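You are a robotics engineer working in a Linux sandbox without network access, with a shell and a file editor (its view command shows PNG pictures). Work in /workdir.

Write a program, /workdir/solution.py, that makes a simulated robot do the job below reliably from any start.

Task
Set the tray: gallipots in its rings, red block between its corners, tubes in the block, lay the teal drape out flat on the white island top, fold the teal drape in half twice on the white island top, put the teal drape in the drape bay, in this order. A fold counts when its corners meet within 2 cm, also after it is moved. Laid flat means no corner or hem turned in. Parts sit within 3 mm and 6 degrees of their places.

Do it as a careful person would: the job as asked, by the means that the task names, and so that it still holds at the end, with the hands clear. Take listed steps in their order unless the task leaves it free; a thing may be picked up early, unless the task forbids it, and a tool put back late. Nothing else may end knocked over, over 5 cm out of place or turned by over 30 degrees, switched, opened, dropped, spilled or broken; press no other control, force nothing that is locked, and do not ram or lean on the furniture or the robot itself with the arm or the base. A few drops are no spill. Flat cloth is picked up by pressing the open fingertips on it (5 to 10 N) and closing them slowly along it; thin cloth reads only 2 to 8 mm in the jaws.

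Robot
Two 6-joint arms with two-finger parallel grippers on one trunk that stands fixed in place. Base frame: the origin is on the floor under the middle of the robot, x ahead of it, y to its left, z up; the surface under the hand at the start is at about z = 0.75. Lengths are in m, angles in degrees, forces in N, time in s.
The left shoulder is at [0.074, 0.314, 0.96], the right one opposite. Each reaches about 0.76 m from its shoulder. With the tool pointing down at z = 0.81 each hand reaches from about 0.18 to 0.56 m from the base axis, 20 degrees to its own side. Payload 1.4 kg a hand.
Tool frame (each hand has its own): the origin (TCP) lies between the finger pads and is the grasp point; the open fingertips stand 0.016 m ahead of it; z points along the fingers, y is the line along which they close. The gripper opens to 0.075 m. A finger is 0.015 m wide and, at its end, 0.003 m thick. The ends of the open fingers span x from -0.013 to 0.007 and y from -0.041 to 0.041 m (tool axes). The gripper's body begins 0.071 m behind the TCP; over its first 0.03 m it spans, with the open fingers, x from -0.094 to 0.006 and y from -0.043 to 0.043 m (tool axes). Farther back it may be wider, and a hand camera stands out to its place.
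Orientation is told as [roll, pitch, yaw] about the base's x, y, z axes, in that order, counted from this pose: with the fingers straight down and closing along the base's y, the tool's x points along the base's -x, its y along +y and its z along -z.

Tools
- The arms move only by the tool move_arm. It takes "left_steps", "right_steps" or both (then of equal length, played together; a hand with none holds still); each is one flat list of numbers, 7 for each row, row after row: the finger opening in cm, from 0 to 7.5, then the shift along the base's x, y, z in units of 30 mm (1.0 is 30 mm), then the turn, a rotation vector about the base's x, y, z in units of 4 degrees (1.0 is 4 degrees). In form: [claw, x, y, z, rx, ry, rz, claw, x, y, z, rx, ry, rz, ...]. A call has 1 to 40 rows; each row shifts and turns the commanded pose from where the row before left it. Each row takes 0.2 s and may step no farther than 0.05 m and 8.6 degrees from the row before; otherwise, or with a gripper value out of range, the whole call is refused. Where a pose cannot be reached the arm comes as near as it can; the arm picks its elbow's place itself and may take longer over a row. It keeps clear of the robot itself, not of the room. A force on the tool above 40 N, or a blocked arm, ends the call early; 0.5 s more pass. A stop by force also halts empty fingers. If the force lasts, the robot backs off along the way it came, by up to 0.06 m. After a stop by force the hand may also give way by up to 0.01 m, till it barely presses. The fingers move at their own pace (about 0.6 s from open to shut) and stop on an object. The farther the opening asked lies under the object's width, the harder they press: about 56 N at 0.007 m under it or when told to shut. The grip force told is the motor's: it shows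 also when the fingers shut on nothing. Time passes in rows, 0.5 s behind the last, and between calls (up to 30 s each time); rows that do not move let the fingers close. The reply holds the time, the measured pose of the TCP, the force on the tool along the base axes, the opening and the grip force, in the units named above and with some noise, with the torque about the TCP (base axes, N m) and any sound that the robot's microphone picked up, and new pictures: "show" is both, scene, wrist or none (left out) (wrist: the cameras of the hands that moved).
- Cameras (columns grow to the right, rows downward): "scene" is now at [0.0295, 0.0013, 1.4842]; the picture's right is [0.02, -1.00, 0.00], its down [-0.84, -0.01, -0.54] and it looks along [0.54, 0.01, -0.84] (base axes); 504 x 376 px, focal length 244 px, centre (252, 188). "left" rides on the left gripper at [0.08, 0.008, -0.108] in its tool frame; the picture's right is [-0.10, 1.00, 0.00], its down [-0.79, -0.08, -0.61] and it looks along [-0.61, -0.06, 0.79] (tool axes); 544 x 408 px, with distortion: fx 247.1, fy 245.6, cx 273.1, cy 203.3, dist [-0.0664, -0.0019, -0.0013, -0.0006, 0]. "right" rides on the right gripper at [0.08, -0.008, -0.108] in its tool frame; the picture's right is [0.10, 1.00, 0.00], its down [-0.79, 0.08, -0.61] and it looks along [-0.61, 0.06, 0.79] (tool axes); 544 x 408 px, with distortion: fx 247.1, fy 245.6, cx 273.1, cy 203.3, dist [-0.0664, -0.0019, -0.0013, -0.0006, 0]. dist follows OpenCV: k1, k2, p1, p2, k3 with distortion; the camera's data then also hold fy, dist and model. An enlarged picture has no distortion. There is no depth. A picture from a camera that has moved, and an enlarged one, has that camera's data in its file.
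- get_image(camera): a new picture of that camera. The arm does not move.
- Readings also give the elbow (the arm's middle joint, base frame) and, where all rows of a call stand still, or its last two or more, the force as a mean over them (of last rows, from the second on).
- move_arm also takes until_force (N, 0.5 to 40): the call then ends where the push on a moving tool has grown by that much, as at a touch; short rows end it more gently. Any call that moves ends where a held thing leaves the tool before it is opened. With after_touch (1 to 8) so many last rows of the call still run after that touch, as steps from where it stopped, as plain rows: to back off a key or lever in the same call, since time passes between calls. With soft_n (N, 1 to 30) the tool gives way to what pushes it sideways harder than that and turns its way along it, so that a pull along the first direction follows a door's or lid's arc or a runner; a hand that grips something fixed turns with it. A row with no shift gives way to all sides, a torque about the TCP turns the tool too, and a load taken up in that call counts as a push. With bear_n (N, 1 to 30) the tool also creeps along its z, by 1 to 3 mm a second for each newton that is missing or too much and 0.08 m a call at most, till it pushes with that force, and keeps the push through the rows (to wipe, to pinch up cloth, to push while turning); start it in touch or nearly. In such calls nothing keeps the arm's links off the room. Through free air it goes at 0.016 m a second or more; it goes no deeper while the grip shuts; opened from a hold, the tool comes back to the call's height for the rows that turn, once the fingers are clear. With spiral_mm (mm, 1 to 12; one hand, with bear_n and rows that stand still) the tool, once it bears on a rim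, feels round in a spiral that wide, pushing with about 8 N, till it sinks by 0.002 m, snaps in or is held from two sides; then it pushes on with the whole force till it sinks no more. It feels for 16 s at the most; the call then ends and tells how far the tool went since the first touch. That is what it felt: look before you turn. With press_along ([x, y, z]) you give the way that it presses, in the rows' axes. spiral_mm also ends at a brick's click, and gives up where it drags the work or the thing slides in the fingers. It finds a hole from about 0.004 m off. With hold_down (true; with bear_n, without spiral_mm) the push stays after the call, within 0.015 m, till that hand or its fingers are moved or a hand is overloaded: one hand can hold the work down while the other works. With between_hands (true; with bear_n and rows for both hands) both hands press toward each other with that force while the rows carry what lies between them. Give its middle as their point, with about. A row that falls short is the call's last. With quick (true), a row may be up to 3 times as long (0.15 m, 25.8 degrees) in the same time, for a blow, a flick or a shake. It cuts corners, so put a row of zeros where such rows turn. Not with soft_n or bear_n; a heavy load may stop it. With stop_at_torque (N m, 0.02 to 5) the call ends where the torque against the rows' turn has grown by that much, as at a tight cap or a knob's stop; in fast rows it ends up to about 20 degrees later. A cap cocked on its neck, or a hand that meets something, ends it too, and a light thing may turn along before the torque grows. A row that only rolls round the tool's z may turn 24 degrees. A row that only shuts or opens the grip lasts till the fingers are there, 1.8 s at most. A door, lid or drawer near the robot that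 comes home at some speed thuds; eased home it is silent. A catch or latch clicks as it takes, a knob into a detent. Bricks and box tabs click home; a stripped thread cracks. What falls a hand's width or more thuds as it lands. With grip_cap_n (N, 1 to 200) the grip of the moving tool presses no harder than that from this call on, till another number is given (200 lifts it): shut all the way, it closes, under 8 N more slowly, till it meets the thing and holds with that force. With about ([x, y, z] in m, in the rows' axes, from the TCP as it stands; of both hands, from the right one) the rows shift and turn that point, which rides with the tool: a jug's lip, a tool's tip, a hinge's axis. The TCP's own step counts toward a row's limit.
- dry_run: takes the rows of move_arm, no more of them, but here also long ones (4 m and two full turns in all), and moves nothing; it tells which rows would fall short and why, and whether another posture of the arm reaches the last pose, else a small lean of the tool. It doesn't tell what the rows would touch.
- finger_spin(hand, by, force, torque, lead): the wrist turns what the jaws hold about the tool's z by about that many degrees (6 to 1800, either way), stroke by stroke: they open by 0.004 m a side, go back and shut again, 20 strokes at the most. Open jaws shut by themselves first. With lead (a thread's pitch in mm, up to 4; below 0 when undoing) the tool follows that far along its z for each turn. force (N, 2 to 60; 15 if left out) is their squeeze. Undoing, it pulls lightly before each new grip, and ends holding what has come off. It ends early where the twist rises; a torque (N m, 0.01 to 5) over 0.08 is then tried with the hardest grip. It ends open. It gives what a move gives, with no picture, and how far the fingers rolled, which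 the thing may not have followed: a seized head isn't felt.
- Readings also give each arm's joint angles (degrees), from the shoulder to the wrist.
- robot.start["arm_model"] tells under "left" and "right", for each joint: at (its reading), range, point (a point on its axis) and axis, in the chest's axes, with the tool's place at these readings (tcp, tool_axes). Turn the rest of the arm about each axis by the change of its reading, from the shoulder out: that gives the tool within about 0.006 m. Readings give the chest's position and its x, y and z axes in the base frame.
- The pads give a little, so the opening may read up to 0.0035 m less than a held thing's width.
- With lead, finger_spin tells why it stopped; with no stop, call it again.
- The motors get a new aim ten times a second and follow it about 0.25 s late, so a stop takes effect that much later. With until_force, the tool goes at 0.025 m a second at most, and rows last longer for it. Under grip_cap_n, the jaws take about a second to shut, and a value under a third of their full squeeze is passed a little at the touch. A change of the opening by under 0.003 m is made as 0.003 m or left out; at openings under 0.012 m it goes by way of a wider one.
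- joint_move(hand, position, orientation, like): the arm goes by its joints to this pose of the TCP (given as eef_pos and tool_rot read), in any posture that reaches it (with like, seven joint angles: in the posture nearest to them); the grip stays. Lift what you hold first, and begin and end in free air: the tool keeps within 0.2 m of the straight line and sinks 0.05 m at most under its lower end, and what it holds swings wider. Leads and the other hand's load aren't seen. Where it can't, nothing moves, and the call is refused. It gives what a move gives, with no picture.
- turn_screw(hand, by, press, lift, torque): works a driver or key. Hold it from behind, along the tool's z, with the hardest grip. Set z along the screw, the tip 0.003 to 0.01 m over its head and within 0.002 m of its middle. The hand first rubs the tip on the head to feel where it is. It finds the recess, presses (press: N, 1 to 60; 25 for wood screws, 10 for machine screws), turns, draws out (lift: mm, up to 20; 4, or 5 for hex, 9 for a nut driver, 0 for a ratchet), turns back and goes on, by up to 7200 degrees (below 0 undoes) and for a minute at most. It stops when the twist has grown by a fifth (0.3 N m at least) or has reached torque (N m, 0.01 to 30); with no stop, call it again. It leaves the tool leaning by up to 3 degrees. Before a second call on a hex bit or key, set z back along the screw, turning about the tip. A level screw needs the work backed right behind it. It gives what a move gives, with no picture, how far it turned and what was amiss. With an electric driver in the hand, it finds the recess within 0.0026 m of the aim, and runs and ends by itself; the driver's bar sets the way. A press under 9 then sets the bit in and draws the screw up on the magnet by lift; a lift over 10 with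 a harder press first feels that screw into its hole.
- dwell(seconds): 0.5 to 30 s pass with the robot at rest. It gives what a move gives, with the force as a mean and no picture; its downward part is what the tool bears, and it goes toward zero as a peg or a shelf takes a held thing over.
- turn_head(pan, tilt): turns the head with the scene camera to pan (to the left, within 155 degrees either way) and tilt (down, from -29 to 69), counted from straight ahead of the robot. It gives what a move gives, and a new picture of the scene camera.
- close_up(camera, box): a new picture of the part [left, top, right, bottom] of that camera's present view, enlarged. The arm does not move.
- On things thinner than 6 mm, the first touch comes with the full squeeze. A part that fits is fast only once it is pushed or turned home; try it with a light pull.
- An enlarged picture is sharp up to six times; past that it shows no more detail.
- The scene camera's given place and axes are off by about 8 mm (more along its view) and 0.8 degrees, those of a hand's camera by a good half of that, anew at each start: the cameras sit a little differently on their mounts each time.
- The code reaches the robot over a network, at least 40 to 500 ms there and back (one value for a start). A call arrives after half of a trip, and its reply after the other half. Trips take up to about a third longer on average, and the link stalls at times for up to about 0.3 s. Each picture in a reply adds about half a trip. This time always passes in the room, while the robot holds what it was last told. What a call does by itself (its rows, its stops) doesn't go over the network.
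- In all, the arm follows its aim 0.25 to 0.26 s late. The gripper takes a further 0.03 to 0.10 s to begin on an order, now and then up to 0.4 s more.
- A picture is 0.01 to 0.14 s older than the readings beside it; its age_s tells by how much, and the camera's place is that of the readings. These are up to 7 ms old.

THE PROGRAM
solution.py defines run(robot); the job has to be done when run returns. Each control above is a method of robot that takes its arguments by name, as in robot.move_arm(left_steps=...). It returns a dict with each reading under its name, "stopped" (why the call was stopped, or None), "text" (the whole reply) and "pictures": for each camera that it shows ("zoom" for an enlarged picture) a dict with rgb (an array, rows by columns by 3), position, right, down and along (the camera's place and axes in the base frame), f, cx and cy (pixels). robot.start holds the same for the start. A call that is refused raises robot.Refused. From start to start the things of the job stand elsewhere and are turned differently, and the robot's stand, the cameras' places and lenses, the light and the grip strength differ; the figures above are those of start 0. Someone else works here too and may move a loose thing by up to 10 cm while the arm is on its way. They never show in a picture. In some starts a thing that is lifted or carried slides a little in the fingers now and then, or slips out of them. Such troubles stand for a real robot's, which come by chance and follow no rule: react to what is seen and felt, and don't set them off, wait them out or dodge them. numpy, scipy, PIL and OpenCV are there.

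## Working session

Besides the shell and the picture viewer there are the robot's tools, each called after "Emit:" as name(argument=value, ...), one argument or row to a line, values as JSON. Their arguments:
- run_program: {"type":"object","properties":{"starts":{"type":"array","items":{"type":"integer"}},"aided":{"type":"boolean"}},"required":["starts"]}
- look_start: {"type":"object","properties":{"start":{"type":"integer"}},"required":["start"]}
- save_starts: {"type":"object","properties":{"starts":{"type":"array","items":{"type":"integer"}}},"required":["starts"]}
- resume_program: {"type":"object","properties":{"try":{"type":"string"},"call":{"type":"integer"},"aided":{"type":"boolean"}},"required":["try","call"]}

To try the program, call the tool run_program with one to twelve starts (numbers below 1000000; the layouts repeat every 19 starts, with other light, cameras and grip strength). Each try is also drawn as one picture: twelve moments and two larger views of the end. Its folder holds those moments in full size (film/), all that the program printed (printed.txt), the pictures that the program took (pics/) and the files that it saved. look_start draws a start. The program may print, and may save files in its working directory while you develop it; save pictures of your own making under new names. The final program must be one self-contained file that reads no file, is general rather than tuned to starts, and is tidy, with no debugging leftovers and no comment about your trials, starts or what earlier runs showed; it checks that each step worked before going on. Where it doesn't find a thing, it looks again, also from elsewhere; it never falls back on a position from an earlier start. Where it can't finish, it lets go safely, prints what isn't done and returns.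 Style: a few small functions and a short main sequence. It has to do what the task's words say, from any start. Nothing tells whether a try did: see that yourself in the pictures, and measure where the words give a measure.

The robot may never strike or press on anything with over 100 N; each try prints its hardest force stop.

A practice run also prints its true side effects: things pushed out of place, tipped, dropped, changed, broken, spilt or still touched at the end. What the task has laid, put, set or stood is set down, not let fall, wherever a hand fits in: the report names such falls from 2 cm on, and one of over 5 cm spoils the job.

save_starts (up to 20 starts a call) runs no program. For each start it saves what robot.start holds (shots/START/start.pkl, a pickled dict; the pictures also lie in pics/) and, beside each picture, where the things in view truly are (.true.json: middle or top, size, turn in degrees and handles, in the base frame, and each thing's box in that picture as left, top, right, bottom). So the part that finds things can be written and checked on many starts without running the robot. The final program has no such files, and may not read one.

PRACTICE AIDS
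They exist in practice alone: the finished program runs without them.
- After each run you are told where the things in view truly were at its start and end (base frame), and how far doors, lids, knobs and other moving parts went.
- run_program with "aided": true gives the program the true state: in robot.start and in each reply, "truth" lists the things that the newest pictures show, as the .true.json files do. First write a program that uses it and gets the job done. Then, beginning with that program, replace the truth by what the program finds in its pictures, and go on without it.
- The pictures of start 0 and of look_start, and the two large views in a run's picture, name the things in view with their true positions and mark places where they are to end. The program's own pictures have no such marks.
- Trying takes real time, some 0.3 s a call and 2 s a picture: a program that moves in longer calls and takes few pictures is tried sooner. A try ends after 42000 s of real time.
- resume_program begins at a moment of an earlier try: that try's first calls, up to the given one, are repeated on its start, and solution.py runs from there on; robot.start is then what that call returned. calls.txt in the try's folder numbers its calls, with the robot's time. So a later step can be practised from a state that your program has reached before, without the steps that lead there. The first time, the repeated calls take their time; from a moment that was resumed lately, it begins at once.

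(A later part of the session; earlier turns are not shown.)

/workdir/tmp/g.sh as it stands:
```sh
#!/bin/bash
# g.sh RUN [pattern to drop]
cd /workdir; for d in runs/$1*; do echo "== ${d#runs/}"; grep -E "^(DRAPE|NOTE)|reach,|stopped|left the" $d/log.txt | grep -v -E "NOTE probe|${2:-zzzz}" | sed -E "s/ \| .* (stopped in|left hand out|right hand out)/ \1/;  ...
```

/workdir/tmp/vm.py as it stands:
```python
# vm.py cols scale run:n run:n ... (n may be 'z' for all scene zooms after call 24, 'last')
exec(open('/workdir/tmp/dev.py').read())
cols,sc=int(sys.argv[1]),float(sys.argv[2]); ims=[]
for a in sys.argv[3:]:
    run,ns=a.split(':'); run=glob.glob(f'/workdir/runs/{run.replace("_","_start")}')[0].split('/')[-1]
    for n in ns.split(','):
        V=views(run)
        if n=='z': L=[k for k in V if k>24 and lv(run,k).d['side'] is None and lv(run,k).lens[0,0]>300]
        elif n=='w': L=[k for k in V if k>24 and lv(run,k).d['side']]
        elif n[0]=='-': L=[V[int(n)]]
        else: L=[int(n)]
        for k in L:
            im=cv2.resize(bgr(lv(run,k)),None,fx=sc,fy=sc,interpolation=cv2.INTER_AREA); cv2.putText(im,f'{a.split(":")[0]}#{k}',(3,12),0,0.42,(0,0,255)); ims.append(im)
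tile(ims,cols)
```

View /workdir/tmp/m.png

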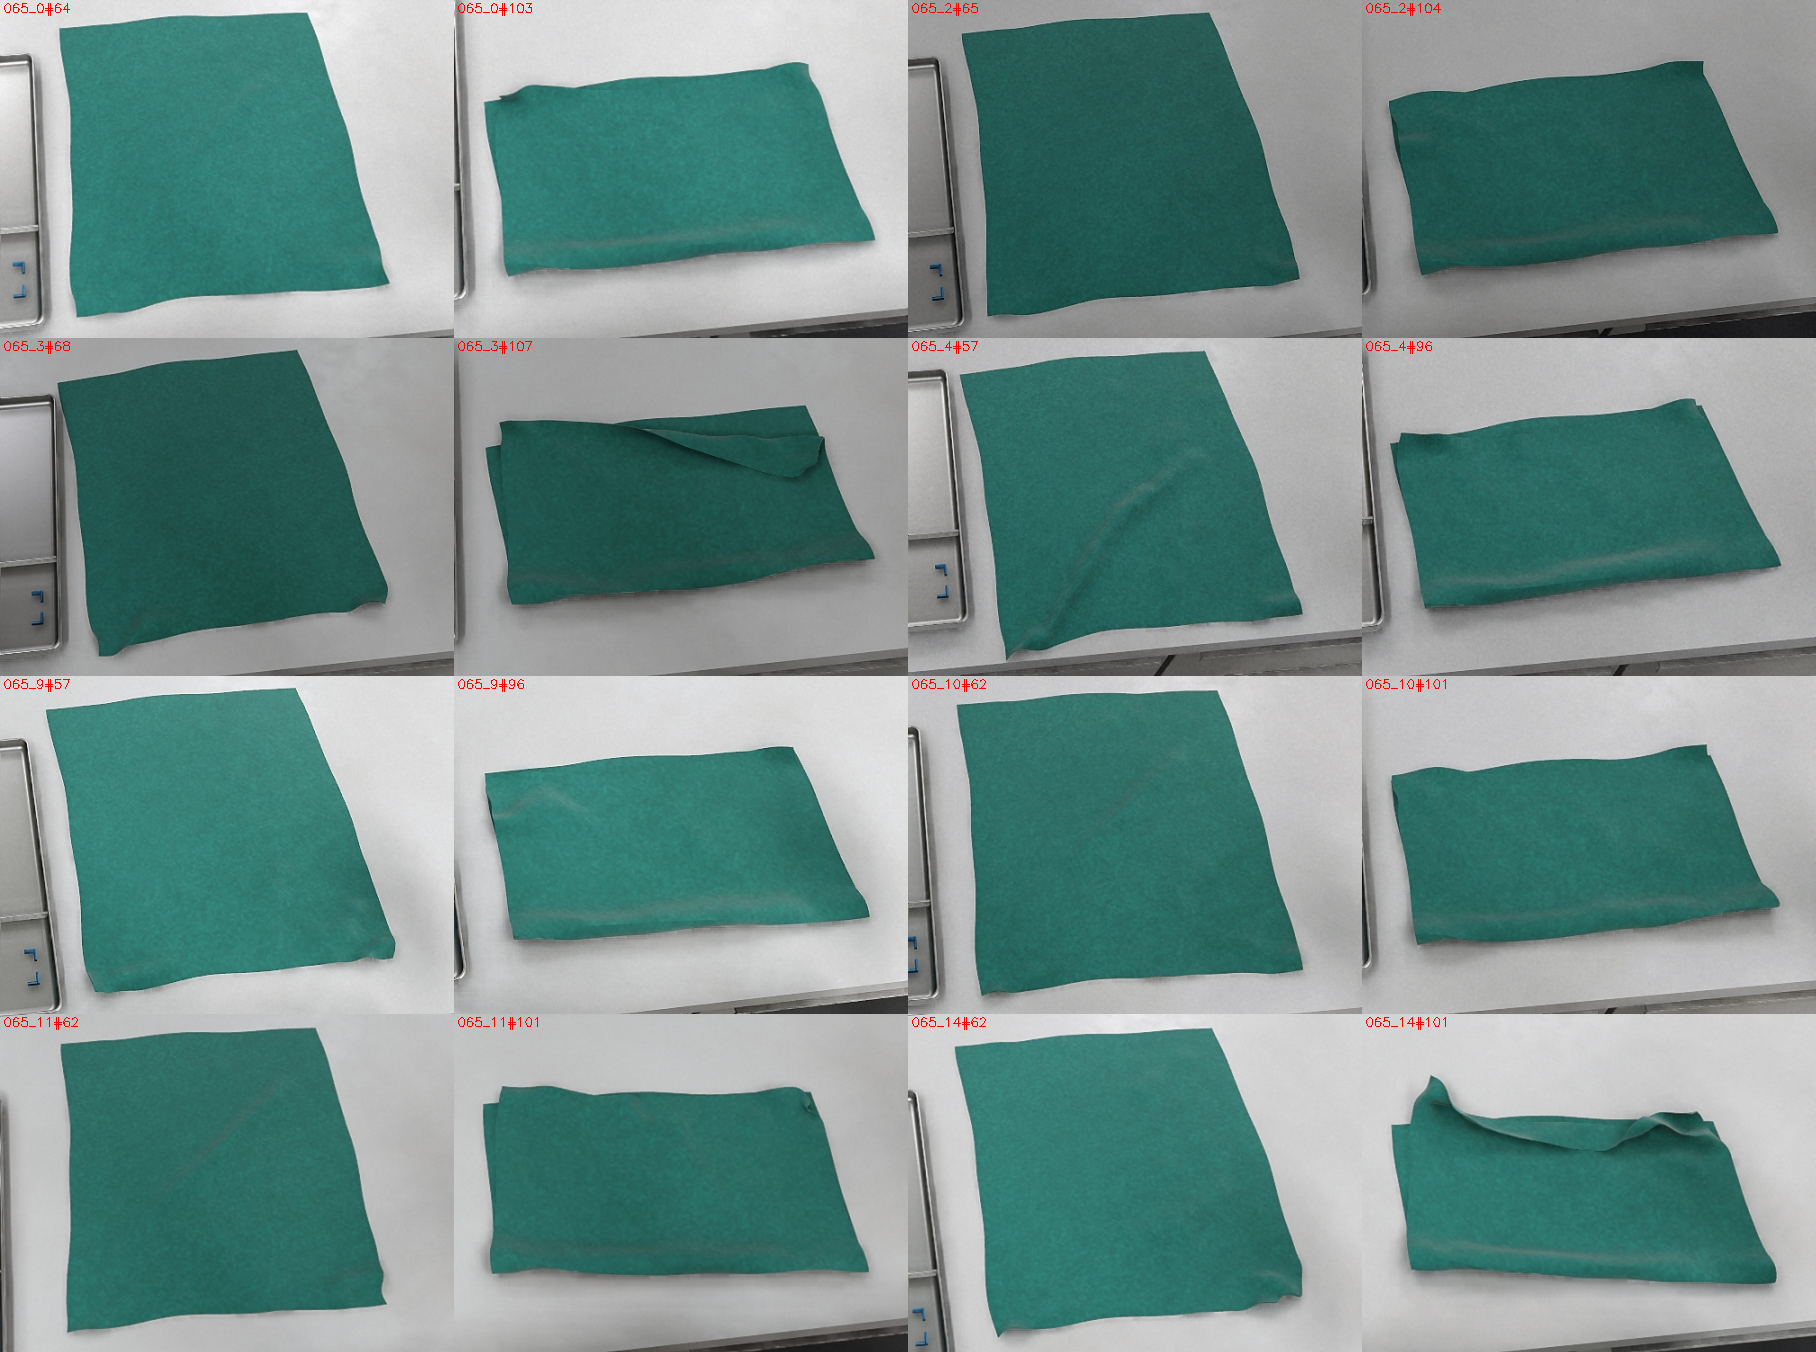

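```bash
cd /workdir; for i in 3 4 5 6 7 8 9 10 11 12 13 14 15 16 17 18 19 20; do echo "e$i: $(grep -E '^def |^#' dev/e$i.py | tr '\n' ' ' | cut -c1-150)"; done; grep -l pinch dev/*.py tmp/*.py
```

```text
e3: def run(robot): 
e4: def run(robot): 
e5: def run(robot): 
e6: def run(robot): 
e7: def run(robot): 
e8: def run(robot): 
e9: def run(robot): 
e10: def run(robot): 
e11: def tryscoop(rig,a,e,n,tilt,force,opening,out=0.006,end_tilt=None,steps=5): def trycorner(rig,a,c,n,force,opening=0.06,inside=0.018,steps=5): def run(
e12: def run(robot): 
e13: def run(robot): 
e14: def run(robot): 
e15: def run(robot): 
e16: def run(robot): 
e17: def run(robot): 
e18: def run(robot): 
e19: def run(robot): 
e20: def run(robot): 
dev/c0.py
dev/c1.py
dev/c3.py
dev/e20.py
dev/e7.py
dev/e9.py
dev/z1.py
tmp/t3.py
```

```bash
cd /workdir
python3 tmp/vm.py 4 0.9 065_0:167,182,202,227 065_2:205,221,251,276 065_9:165,180 065_10:160,176
```

```text
(no output)
```

View /workdir/tmp/m.png

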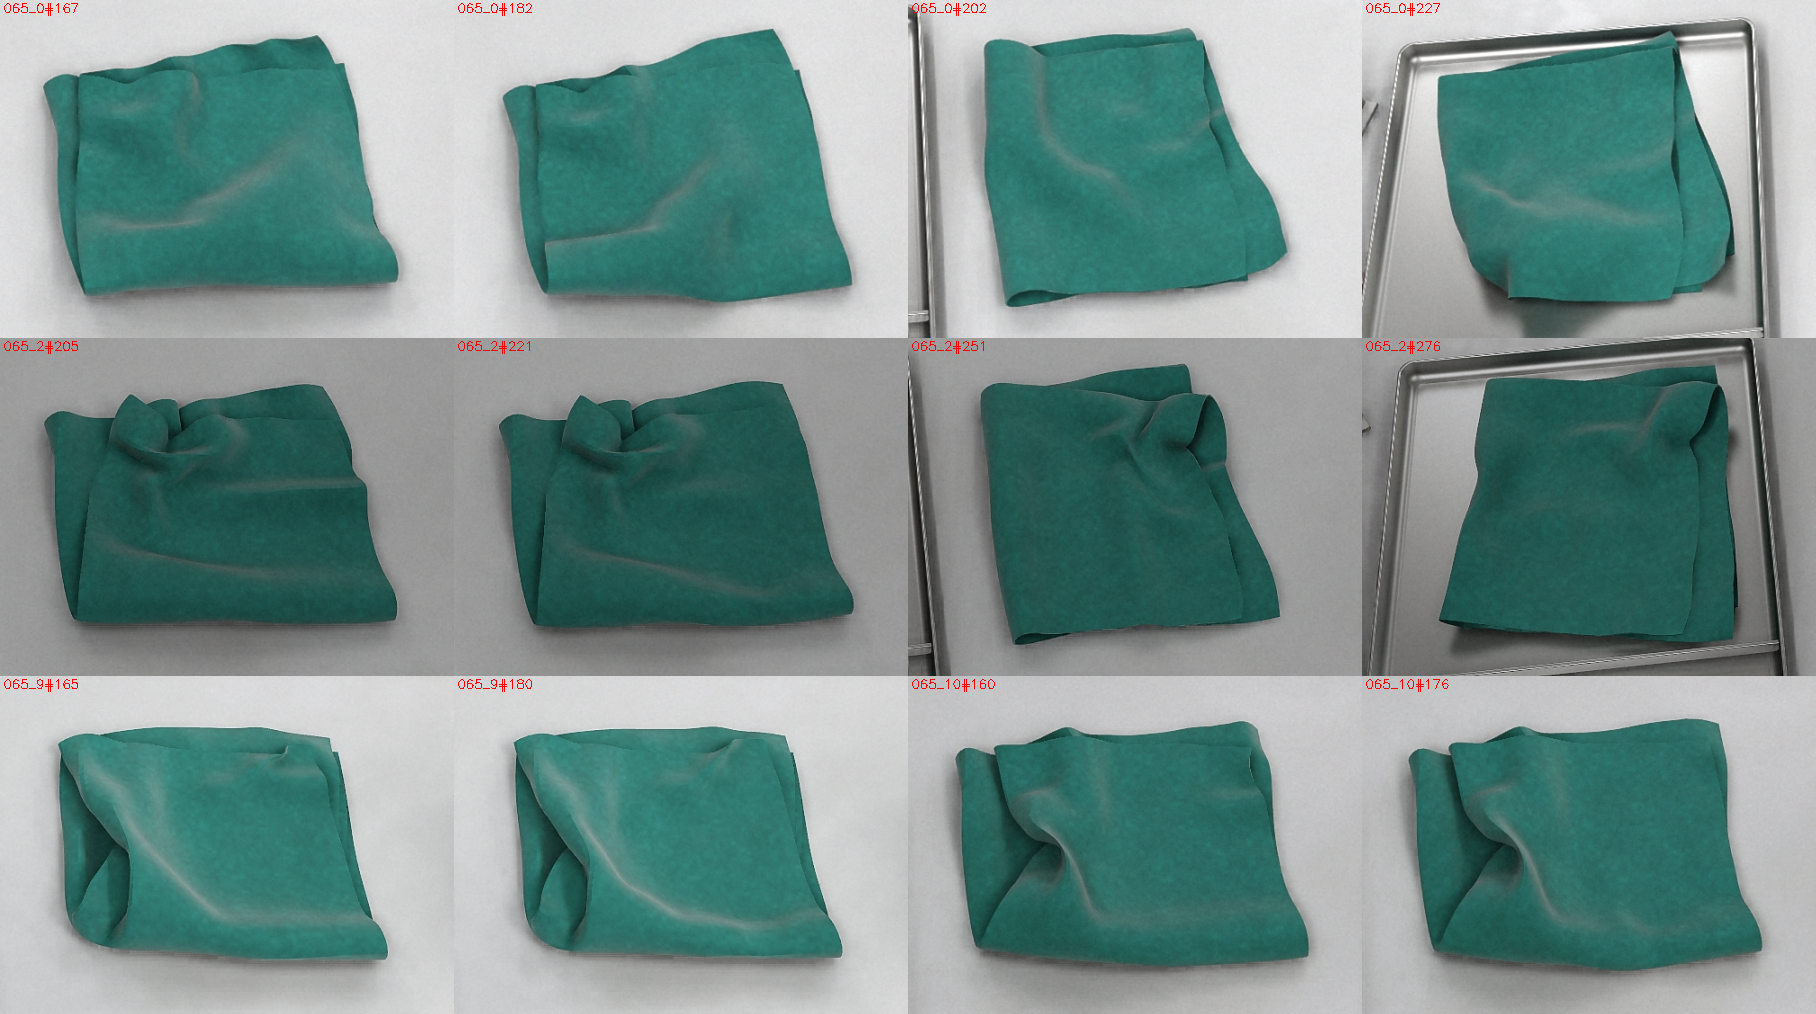

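```bash
cd /workdir && ls runs | tr '\n' ' ' | cut -c1-1200; echo; ls runs/021*/ | tr '\n' ' ' | cut -c1-600; echo; cat dev/e9.py | head -60; grep DRAPE runs/012*/log.txt | cut -c1-250; grep DRAPE runs/021*/log.txt | cut -c1-250
```

```text
002_start0 003_start0 004_start0 004_start1 004_start17 004_start8 005_start0 005_start14 005_start9 006_start0 007_start14 007_start3 008_start10 008_start14 008_start3 009_start10 009_start14 010_start10 010_start14 010_start3 011_start14 011_start3 012_start14 013_start3 014_start14 015_start14 016_start14 017_start14 018_start14 019_start14 020_start14 021_start14 022_start14 023_start14 024_start14 025_start14 026_start14 027_start14 028_start14 029_start14 030_start14 031_start14 032_start14 033_start14 033_start17 033_start5 033_start9 034_start14 034_start17 034_start9 035_start14 035_start17 035_start20 036_start14 036_start17 036_start5 036_start9 037_start11 037_start14 037_start17 037_start2 037_start5 037_start9 038_start11 038_start14 038_start17 038_start2 038_start5 038_start9 039_start11 039_start14 039_start17 039_start2 039_start5 039_start9 040_start0 040_start10 040_start13 040_start15 040_start3 040_start4 041_start1 041_start12 041_start6 041_start7 042_start0 042_start1 042_start11 042_start14 042_start2 042_start3 042_start4 042_start9 043_start0 043_start11 043_start14 043_start3 043_start4 043_start9 044_start0 044_start1 044_start11 044_start14 044_start

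calls.txt film.png hang.pkl log.txt printed.txt solution.py view_048.pkl view_056.pkl view_058.pkl view_060.pkl view_061.pkl view_063.pkl view_065.pkl view_068.pkl view_070.pkl view_072.pkl view_075.pkl view_077.pkl view_079.pkl view_082.pkl view_084.pkl view_086.pkl view_089.pkl view_091.pkl view_093.pkl view_096.pkl view_098.pkl view_100.pkl view_103.pkl view_105.pkl view_107.pkl view_110.pkl 

def run(robot):
    rig,tray=begin(robot)
    L,R=rig.arms; side=0.022
    A,B,C,D=corners()
    ml,mr=(A+D)/2,(B+C)/2; v=unit(level(ml-mr,0)); u=np.cross(v,UP)
    poses={L:tip_pose(L,ml-v*side,heading(v)),R:tip_pose(R,mr+v*side,heading(v))}
    pinch(rig,poses,0.04)
    yaws={a:yaw_of(p) for a,p in poses.items()}
    P={a:level(a.point+a.pose[:3,2]*0.016,TOP) for a,p in poses.items()}
    xf=tray[0,3]-0.09+0.05; Q={a:P[a]+u*(xf-P[L][0]) for a in P}
    def go(*pts,speed=0.12,wide=0): carry(rig,{a:[Q[a]+u*x+UP*z+v*wide*(1 if a is L else -1) for x,z in pts] for a in P},yaws,speed=speed)
    go((0.175,0.2)); corners(rig)
    go((0.175,0.22)); corners(rig)
    go((0.175,0.25)); snap(rig); dump(rig,'hang',tray=tray)
    V={'old':[(0.22,0.22),(0.22,0.2),(0.14,0.15),(0.025,0.04),(0,0.025)],
       'glide':[(0.30,0.245),(0.30,0.22),(0.2,0.185),(0.14,0.15),(0.025,0.04),(0,0.025)]}
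    for name,wide,speed in [('old',0,0.12),('glide',0,0.12),('old',0.005,0.12),('glide',0.005,0.12),('glide',-0.005,0.12),('glide',0.0,0.22),('old',0,0.22)]:
      for rep in range(2):
        log('NOTE',name,wide,speed)
        go((0.12,0.15),(0.17,0.245),V[name][0],wide=wide)
        if rep==0: corners(rig)
        go(*V[name][1:],speed=speed,wide=wide); corners(rig)
DRAPE [[260, -202, 751], [279, -554, 751], [473, -445, 751], [458, -109, 751]] {'top_z': 0.772, 'lies_open': 0.47}
DRAPE [[631, -112, 1090], [624, -432, 1110], [631, -451, 771], [636, -99, 762]] {'top_z': 1.135, 'lies_open': 0.14}
DRAPE [[250, -76, 757], [261, -427, 757], [624, -437, 751], [631, -80, 752]] {'top_z': 0.788, 'lies_open': 0.93}
DRAPE [[232, -75, 751], [222, -424, 751], [627, -436, 751], [634, -81, 752]] {'top_z': 0.759, 'lies_open': 0.99}
DRAPE [[232, -75, 751], [222, -424, 751], [627, -436, 751], [634, -81, 752]] {'top_z': 0.759, 'lies_open': 0.99}
DRAPE [[264, -65, 751], [241, -417, 751], [610, -434, 751], [617, -78, 752]] {'top_z': 0.788, 'lies_open': 0.89}
DRAPE [[526, -84, 760], [527, -436, 757], [543, -441, 764], [558, -94, 766]] {'top_z': 0.963, 'lies_open': 0.09}
DRAPE [[502, -70, 751], [496, -425, 751], [502, -429, 752], [503, -75, 753]] {'top_z': 0.778, 'lies_open': 0.5}
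DRAPE [[502, -70, 751], [496, -425, 751], [502, -429, 752], [503, -75, 753]] {'top_z': 0.778, 'lies_open': 0.51}
DRAPE [[232, -75, 751], [222, -424, 751], [627, -436, 751], [634, -81, 752]] {'top_z': 0.759, 'lies_open': 0.99}
DRAPE [[343, -89, 763], [402, -432, 755], [466, -448, 768], [473, -92, 752]] {'top_z': 0.952, 'lies_open': 0.21}
DRAPE [[339, -95, 783], [408, -428, 775], [465, -447, 788], [455, -92, 770]] {'top_z': 0.972, 'lies_open': 0.17}
DRAPE [[344, -90, 816], [406, -427, 805], [421, -450, 817], [453, -95, 806]] {'top_z': 1.003, 'lies_open': 0.16}
DRAPE [[383, -99, 780], [458, -432, 773], [480, -451, 784], [507, -97, 774]] {'top_z': 0.971, 'lies_open': 0.16}
DRAPE [[326, -100, 751], [426, -414, 751], [423, -438, 751], [416, -82, 752]] {'top_z': 0.78, 'lies_open': 0.46}
DRAPE [[340, -122, 751], [425, -416, 751], [427, -439, 751], [421, -82, 751]] {'top_z': 0.778, 'lies_open': 0.47}
DRAPE [[482, -101, 801], [550, -437, 802], [544, -457, 818], [575, -107, 810]] {'top_z': 1.001, 'lies_open': 0.15}
DRAPE [[344, -134, 751], [432, -414, 751], [435, -433, 751], [418, -77, 751]] {'top_z': 0.777, 'lies_open': 0.47}
DRAPE [[345, -135, 751], [430, -415, 751], [432, -434, 751], [418, -78, 751]] {'top_z': 0.776, 'lies_open': 0.47}
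DRAPE [[401, -119, 784], [455, -432, 777], [458, -451, 787], [490, -97, 776]] {'top_z': 0.975, 'lies_open': 0.12}
DRAPE [[345, -133, 751], [427, -418, 751], [426, -434, 751], [414, -82, 751]] {'top_z': 0.777, 'lies_open': 0.46}
DRAPE [[348, -132, 751], [430, -418, 751], [427, -433, 751], [416, -82, 751]] {'top_z': 0.777, 'lies_open': 0.46}
DRAPE [[483, -103, 798], [549, -441, 801], [547, -453, 816], [582, -98, 812]] {'top_z': 0.999, 'lies_open': 0.16}
DRAPE [[339, -134, 751], [426, -420, 751], [424, -441, 751], [423, -85, 752]] {'top_z': 0.776, 'lies_open': 0.47}
DRAPE [[403, -56, 751], [428, -412, 751], [431, -445, 751], [453, -88, 752]] {'top_z': 0.776, 'lies_open': 0.55}
DRAPE [[539, -84, 789], [533, -428, 799], [577, -458, 815], [559, -103, 811]] {'top_z': 0.998, 'lies_open': 0.14}
DRAPE [[409, -57, 751], [424, -414, 751], [432, -441, 751], [454, -84, 751]] {'top_z': 0.776, 'lies_open': 0.54}
DRAPE [[429, -63, 751], [427, -420, 751], [434, -443, 751], [452, -87, 752]] {'top_z': 0.776, 'lies_open': 0.54}
DRAPE [[478, -95, 799], [534, -426, 797], [576, -458, 813], [551, -104, 810]] {'top_z': 0.997, 'lies_open': 0.15}
DRAPE [[376, -59, 751], [427, -411, 751], [433, -445, 751], [449, -87, 752]] {'top_z': 0.777, 'lies_open': 0.52}
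DRAPE [[383, -83, 751], [427, -420, 751], [434, -439, 751], [436, -82, 751]] {'top_z': 0.778, 'lies_open': 0.51}
DRAPE [[393, -137, 790], [447, -424, 775], [519, -447, 792], [480, -95, 779]] {'top_z': 0.974, 'lies_open': 0.16}
DRAPE [[349, -128, 751], [427, -419, 751], [436, -439, 751], [437, -83, 751]] {'top_z': 0.776, 'lies_open': 0.5}
DRAPE [[346, -136, 751], [427, -419, 751], [431, -437, 751], [418, -82, 751]] {'top_z': 0.776, 'lies_open': 0.47}
```

```bash
cd /workdir && for s in 0 2; do tmp/g.sh 065_start$s "press|clearance|sides|free|closer|meet" | sed -n '/^turned/,$p' | grep -v "^twist "; done; which gcc g++ clang; python3 -c "import numba" 2>&1 | tail -1
```

```text
turned -16 1 18 -2 0 4 max 24
scoop right .0027 taken .0292 reach .0226
layers .0 135
DRAPE 608 -206 767 332 -203 806 332 -207 805 625 -195 751 .819 .46 
scoop left .002 taken .0282 reach .0106
touch left .0017 .0046 -.003 roll -11.0 lean 25.0
touch right -.0003 .0028 .0009 roll -11.0 lean -10.0
DRAPE 446 -237 752 438 -214 761 438 -218 760 464 -218 751 .792 .25 
DRAPE 448 -237 754 462 -218 770 440 -226 757 465 -217 751 .791 .26 
fold2 -17 -20 3 -3 -1 19 -25 -9 6 max 28
slide .4381 -.1998 .7677 .0499 .0033 0. .0487 .0035 -.0034 
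DRAPE 452 -236 752 482 -221 764 454 -230 756 469 -216 751 .788 .26 
ironed -17 -20 1 13 -5 13 -15 -14 5 max 35
DRAPE 367 -160 752 381 -187 763 370 -158 756 388 -176 751 .782 .27 
twisted -21 16 1 -7 -11 12 -18 18 5 max 32
scoop left .0027 taken .0335 reach .0
DRAPE 363 -152 752 372 -176 762 365 -140 756 384 -169 751 .803 .24 
DRAPE 393 -86 753 405 -110 762 394 -77 757 416 -101 751 .872 .2 
touch left -.0039 .003 .0011 roll -6.0 lean 19.0
DRAPE 396 96 755 406 77 765 396 118 757 421 71 755 .807 .23 
DRAPE 395 93 755 407 77 769 392 113 756 421 71 755 .79 .25 
bay -26 22 0 -14 6 14 -29 42 1 max 51
turned -1 -6 3 0 6 16 max 17
scoop right .002 taken .0279 reach .0233
layers 1.0 136
DRAPE 602 -267 753 313 -236 836 261 -264 762 607 -256 751 .836 .5 
touch right .002 -.0016 .0005 roll .0 lean -.0
DRAPE 602 -267 753 298 -239 791 266 -269 764 608 -255 751 .791 .5 
scoop right .0023 taken .0384 reach .0209
layers .0 154
DRAPE 596 -273 753 317 -252 834 320 -266 818 600 -261 751 .834 .46 
scoop left .0 taken .03 reach .0134
scoop left .0018 taken .0304 reach .0104
touch left .0023 -.0014 -.0004 roll -1.0 lean 34.0
touch right .0042 -.0017 -.0007 roll -12.0 lean -5.0
DRAPE 455 -300 756 420 -283 789 417 -295 773 460 -287 751 .789 .25 
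DRAPE 455 -300 752 464 -304 751 432 -300 758 460 -287 751 .78 .26 
fold2 -5 -13 1 4 -17 0 -28 -13 7 max 33
slide .4393 -.2873 .7648 .05 .0001 0. .0365 .002 -.0011 
slide .4393 -.2873 .7648 .05 .0001 0. .0638 .0007 -.0041 
DRAPE 459 -301 751 467 -309 751 441 -307 756 462 -288 751 .78 .26 
ironed -3 -13 0 5 -21 0 -21 -19 5 max 28
DRAPE 369 -226 752 360 -233 751 360 -206 755 383 -229 751 .79 .26 
twisted -14 3 1 -23 -4 0 -23 23 4 max 32
scoop left .0029 taken .0355 reach .0
DRAPE 363 -222 752 351 -227 751 353 -201 755 377 -225 751 .793 .25 
DRAPE 373 -128 752 360 -130 751 371 -101 756 385 -135 751 .877 .2 
touch left .0053 -.0012 .0034 roll -7.0 lean 20.0
DRAPE 379 32 756 370 33 755 375 66 760 393 28 755 .788 .26 
DRAPE 379 32 756 370 33 755 374 64 760 393 28 755 .786 .26 
bay -14 4 1 -23 5 0 -19 36 5 max 41
ModuleNotFoundError: No module named 'numba'which: no gcc in (/usr/local/sbin:/usr/local/bin:/usr/sbin:/usr/bin:/sbin:/bin)
which: no g++ in (/usr/local/sbin:/usr/local/bin:/usr/sbin:/usr/bin:/sbin:/bin)
which: no clang in (/usr/local/sbin:/usr/local/bin:/usr/sbin:/usr/bin:/sbin:/bin)
```

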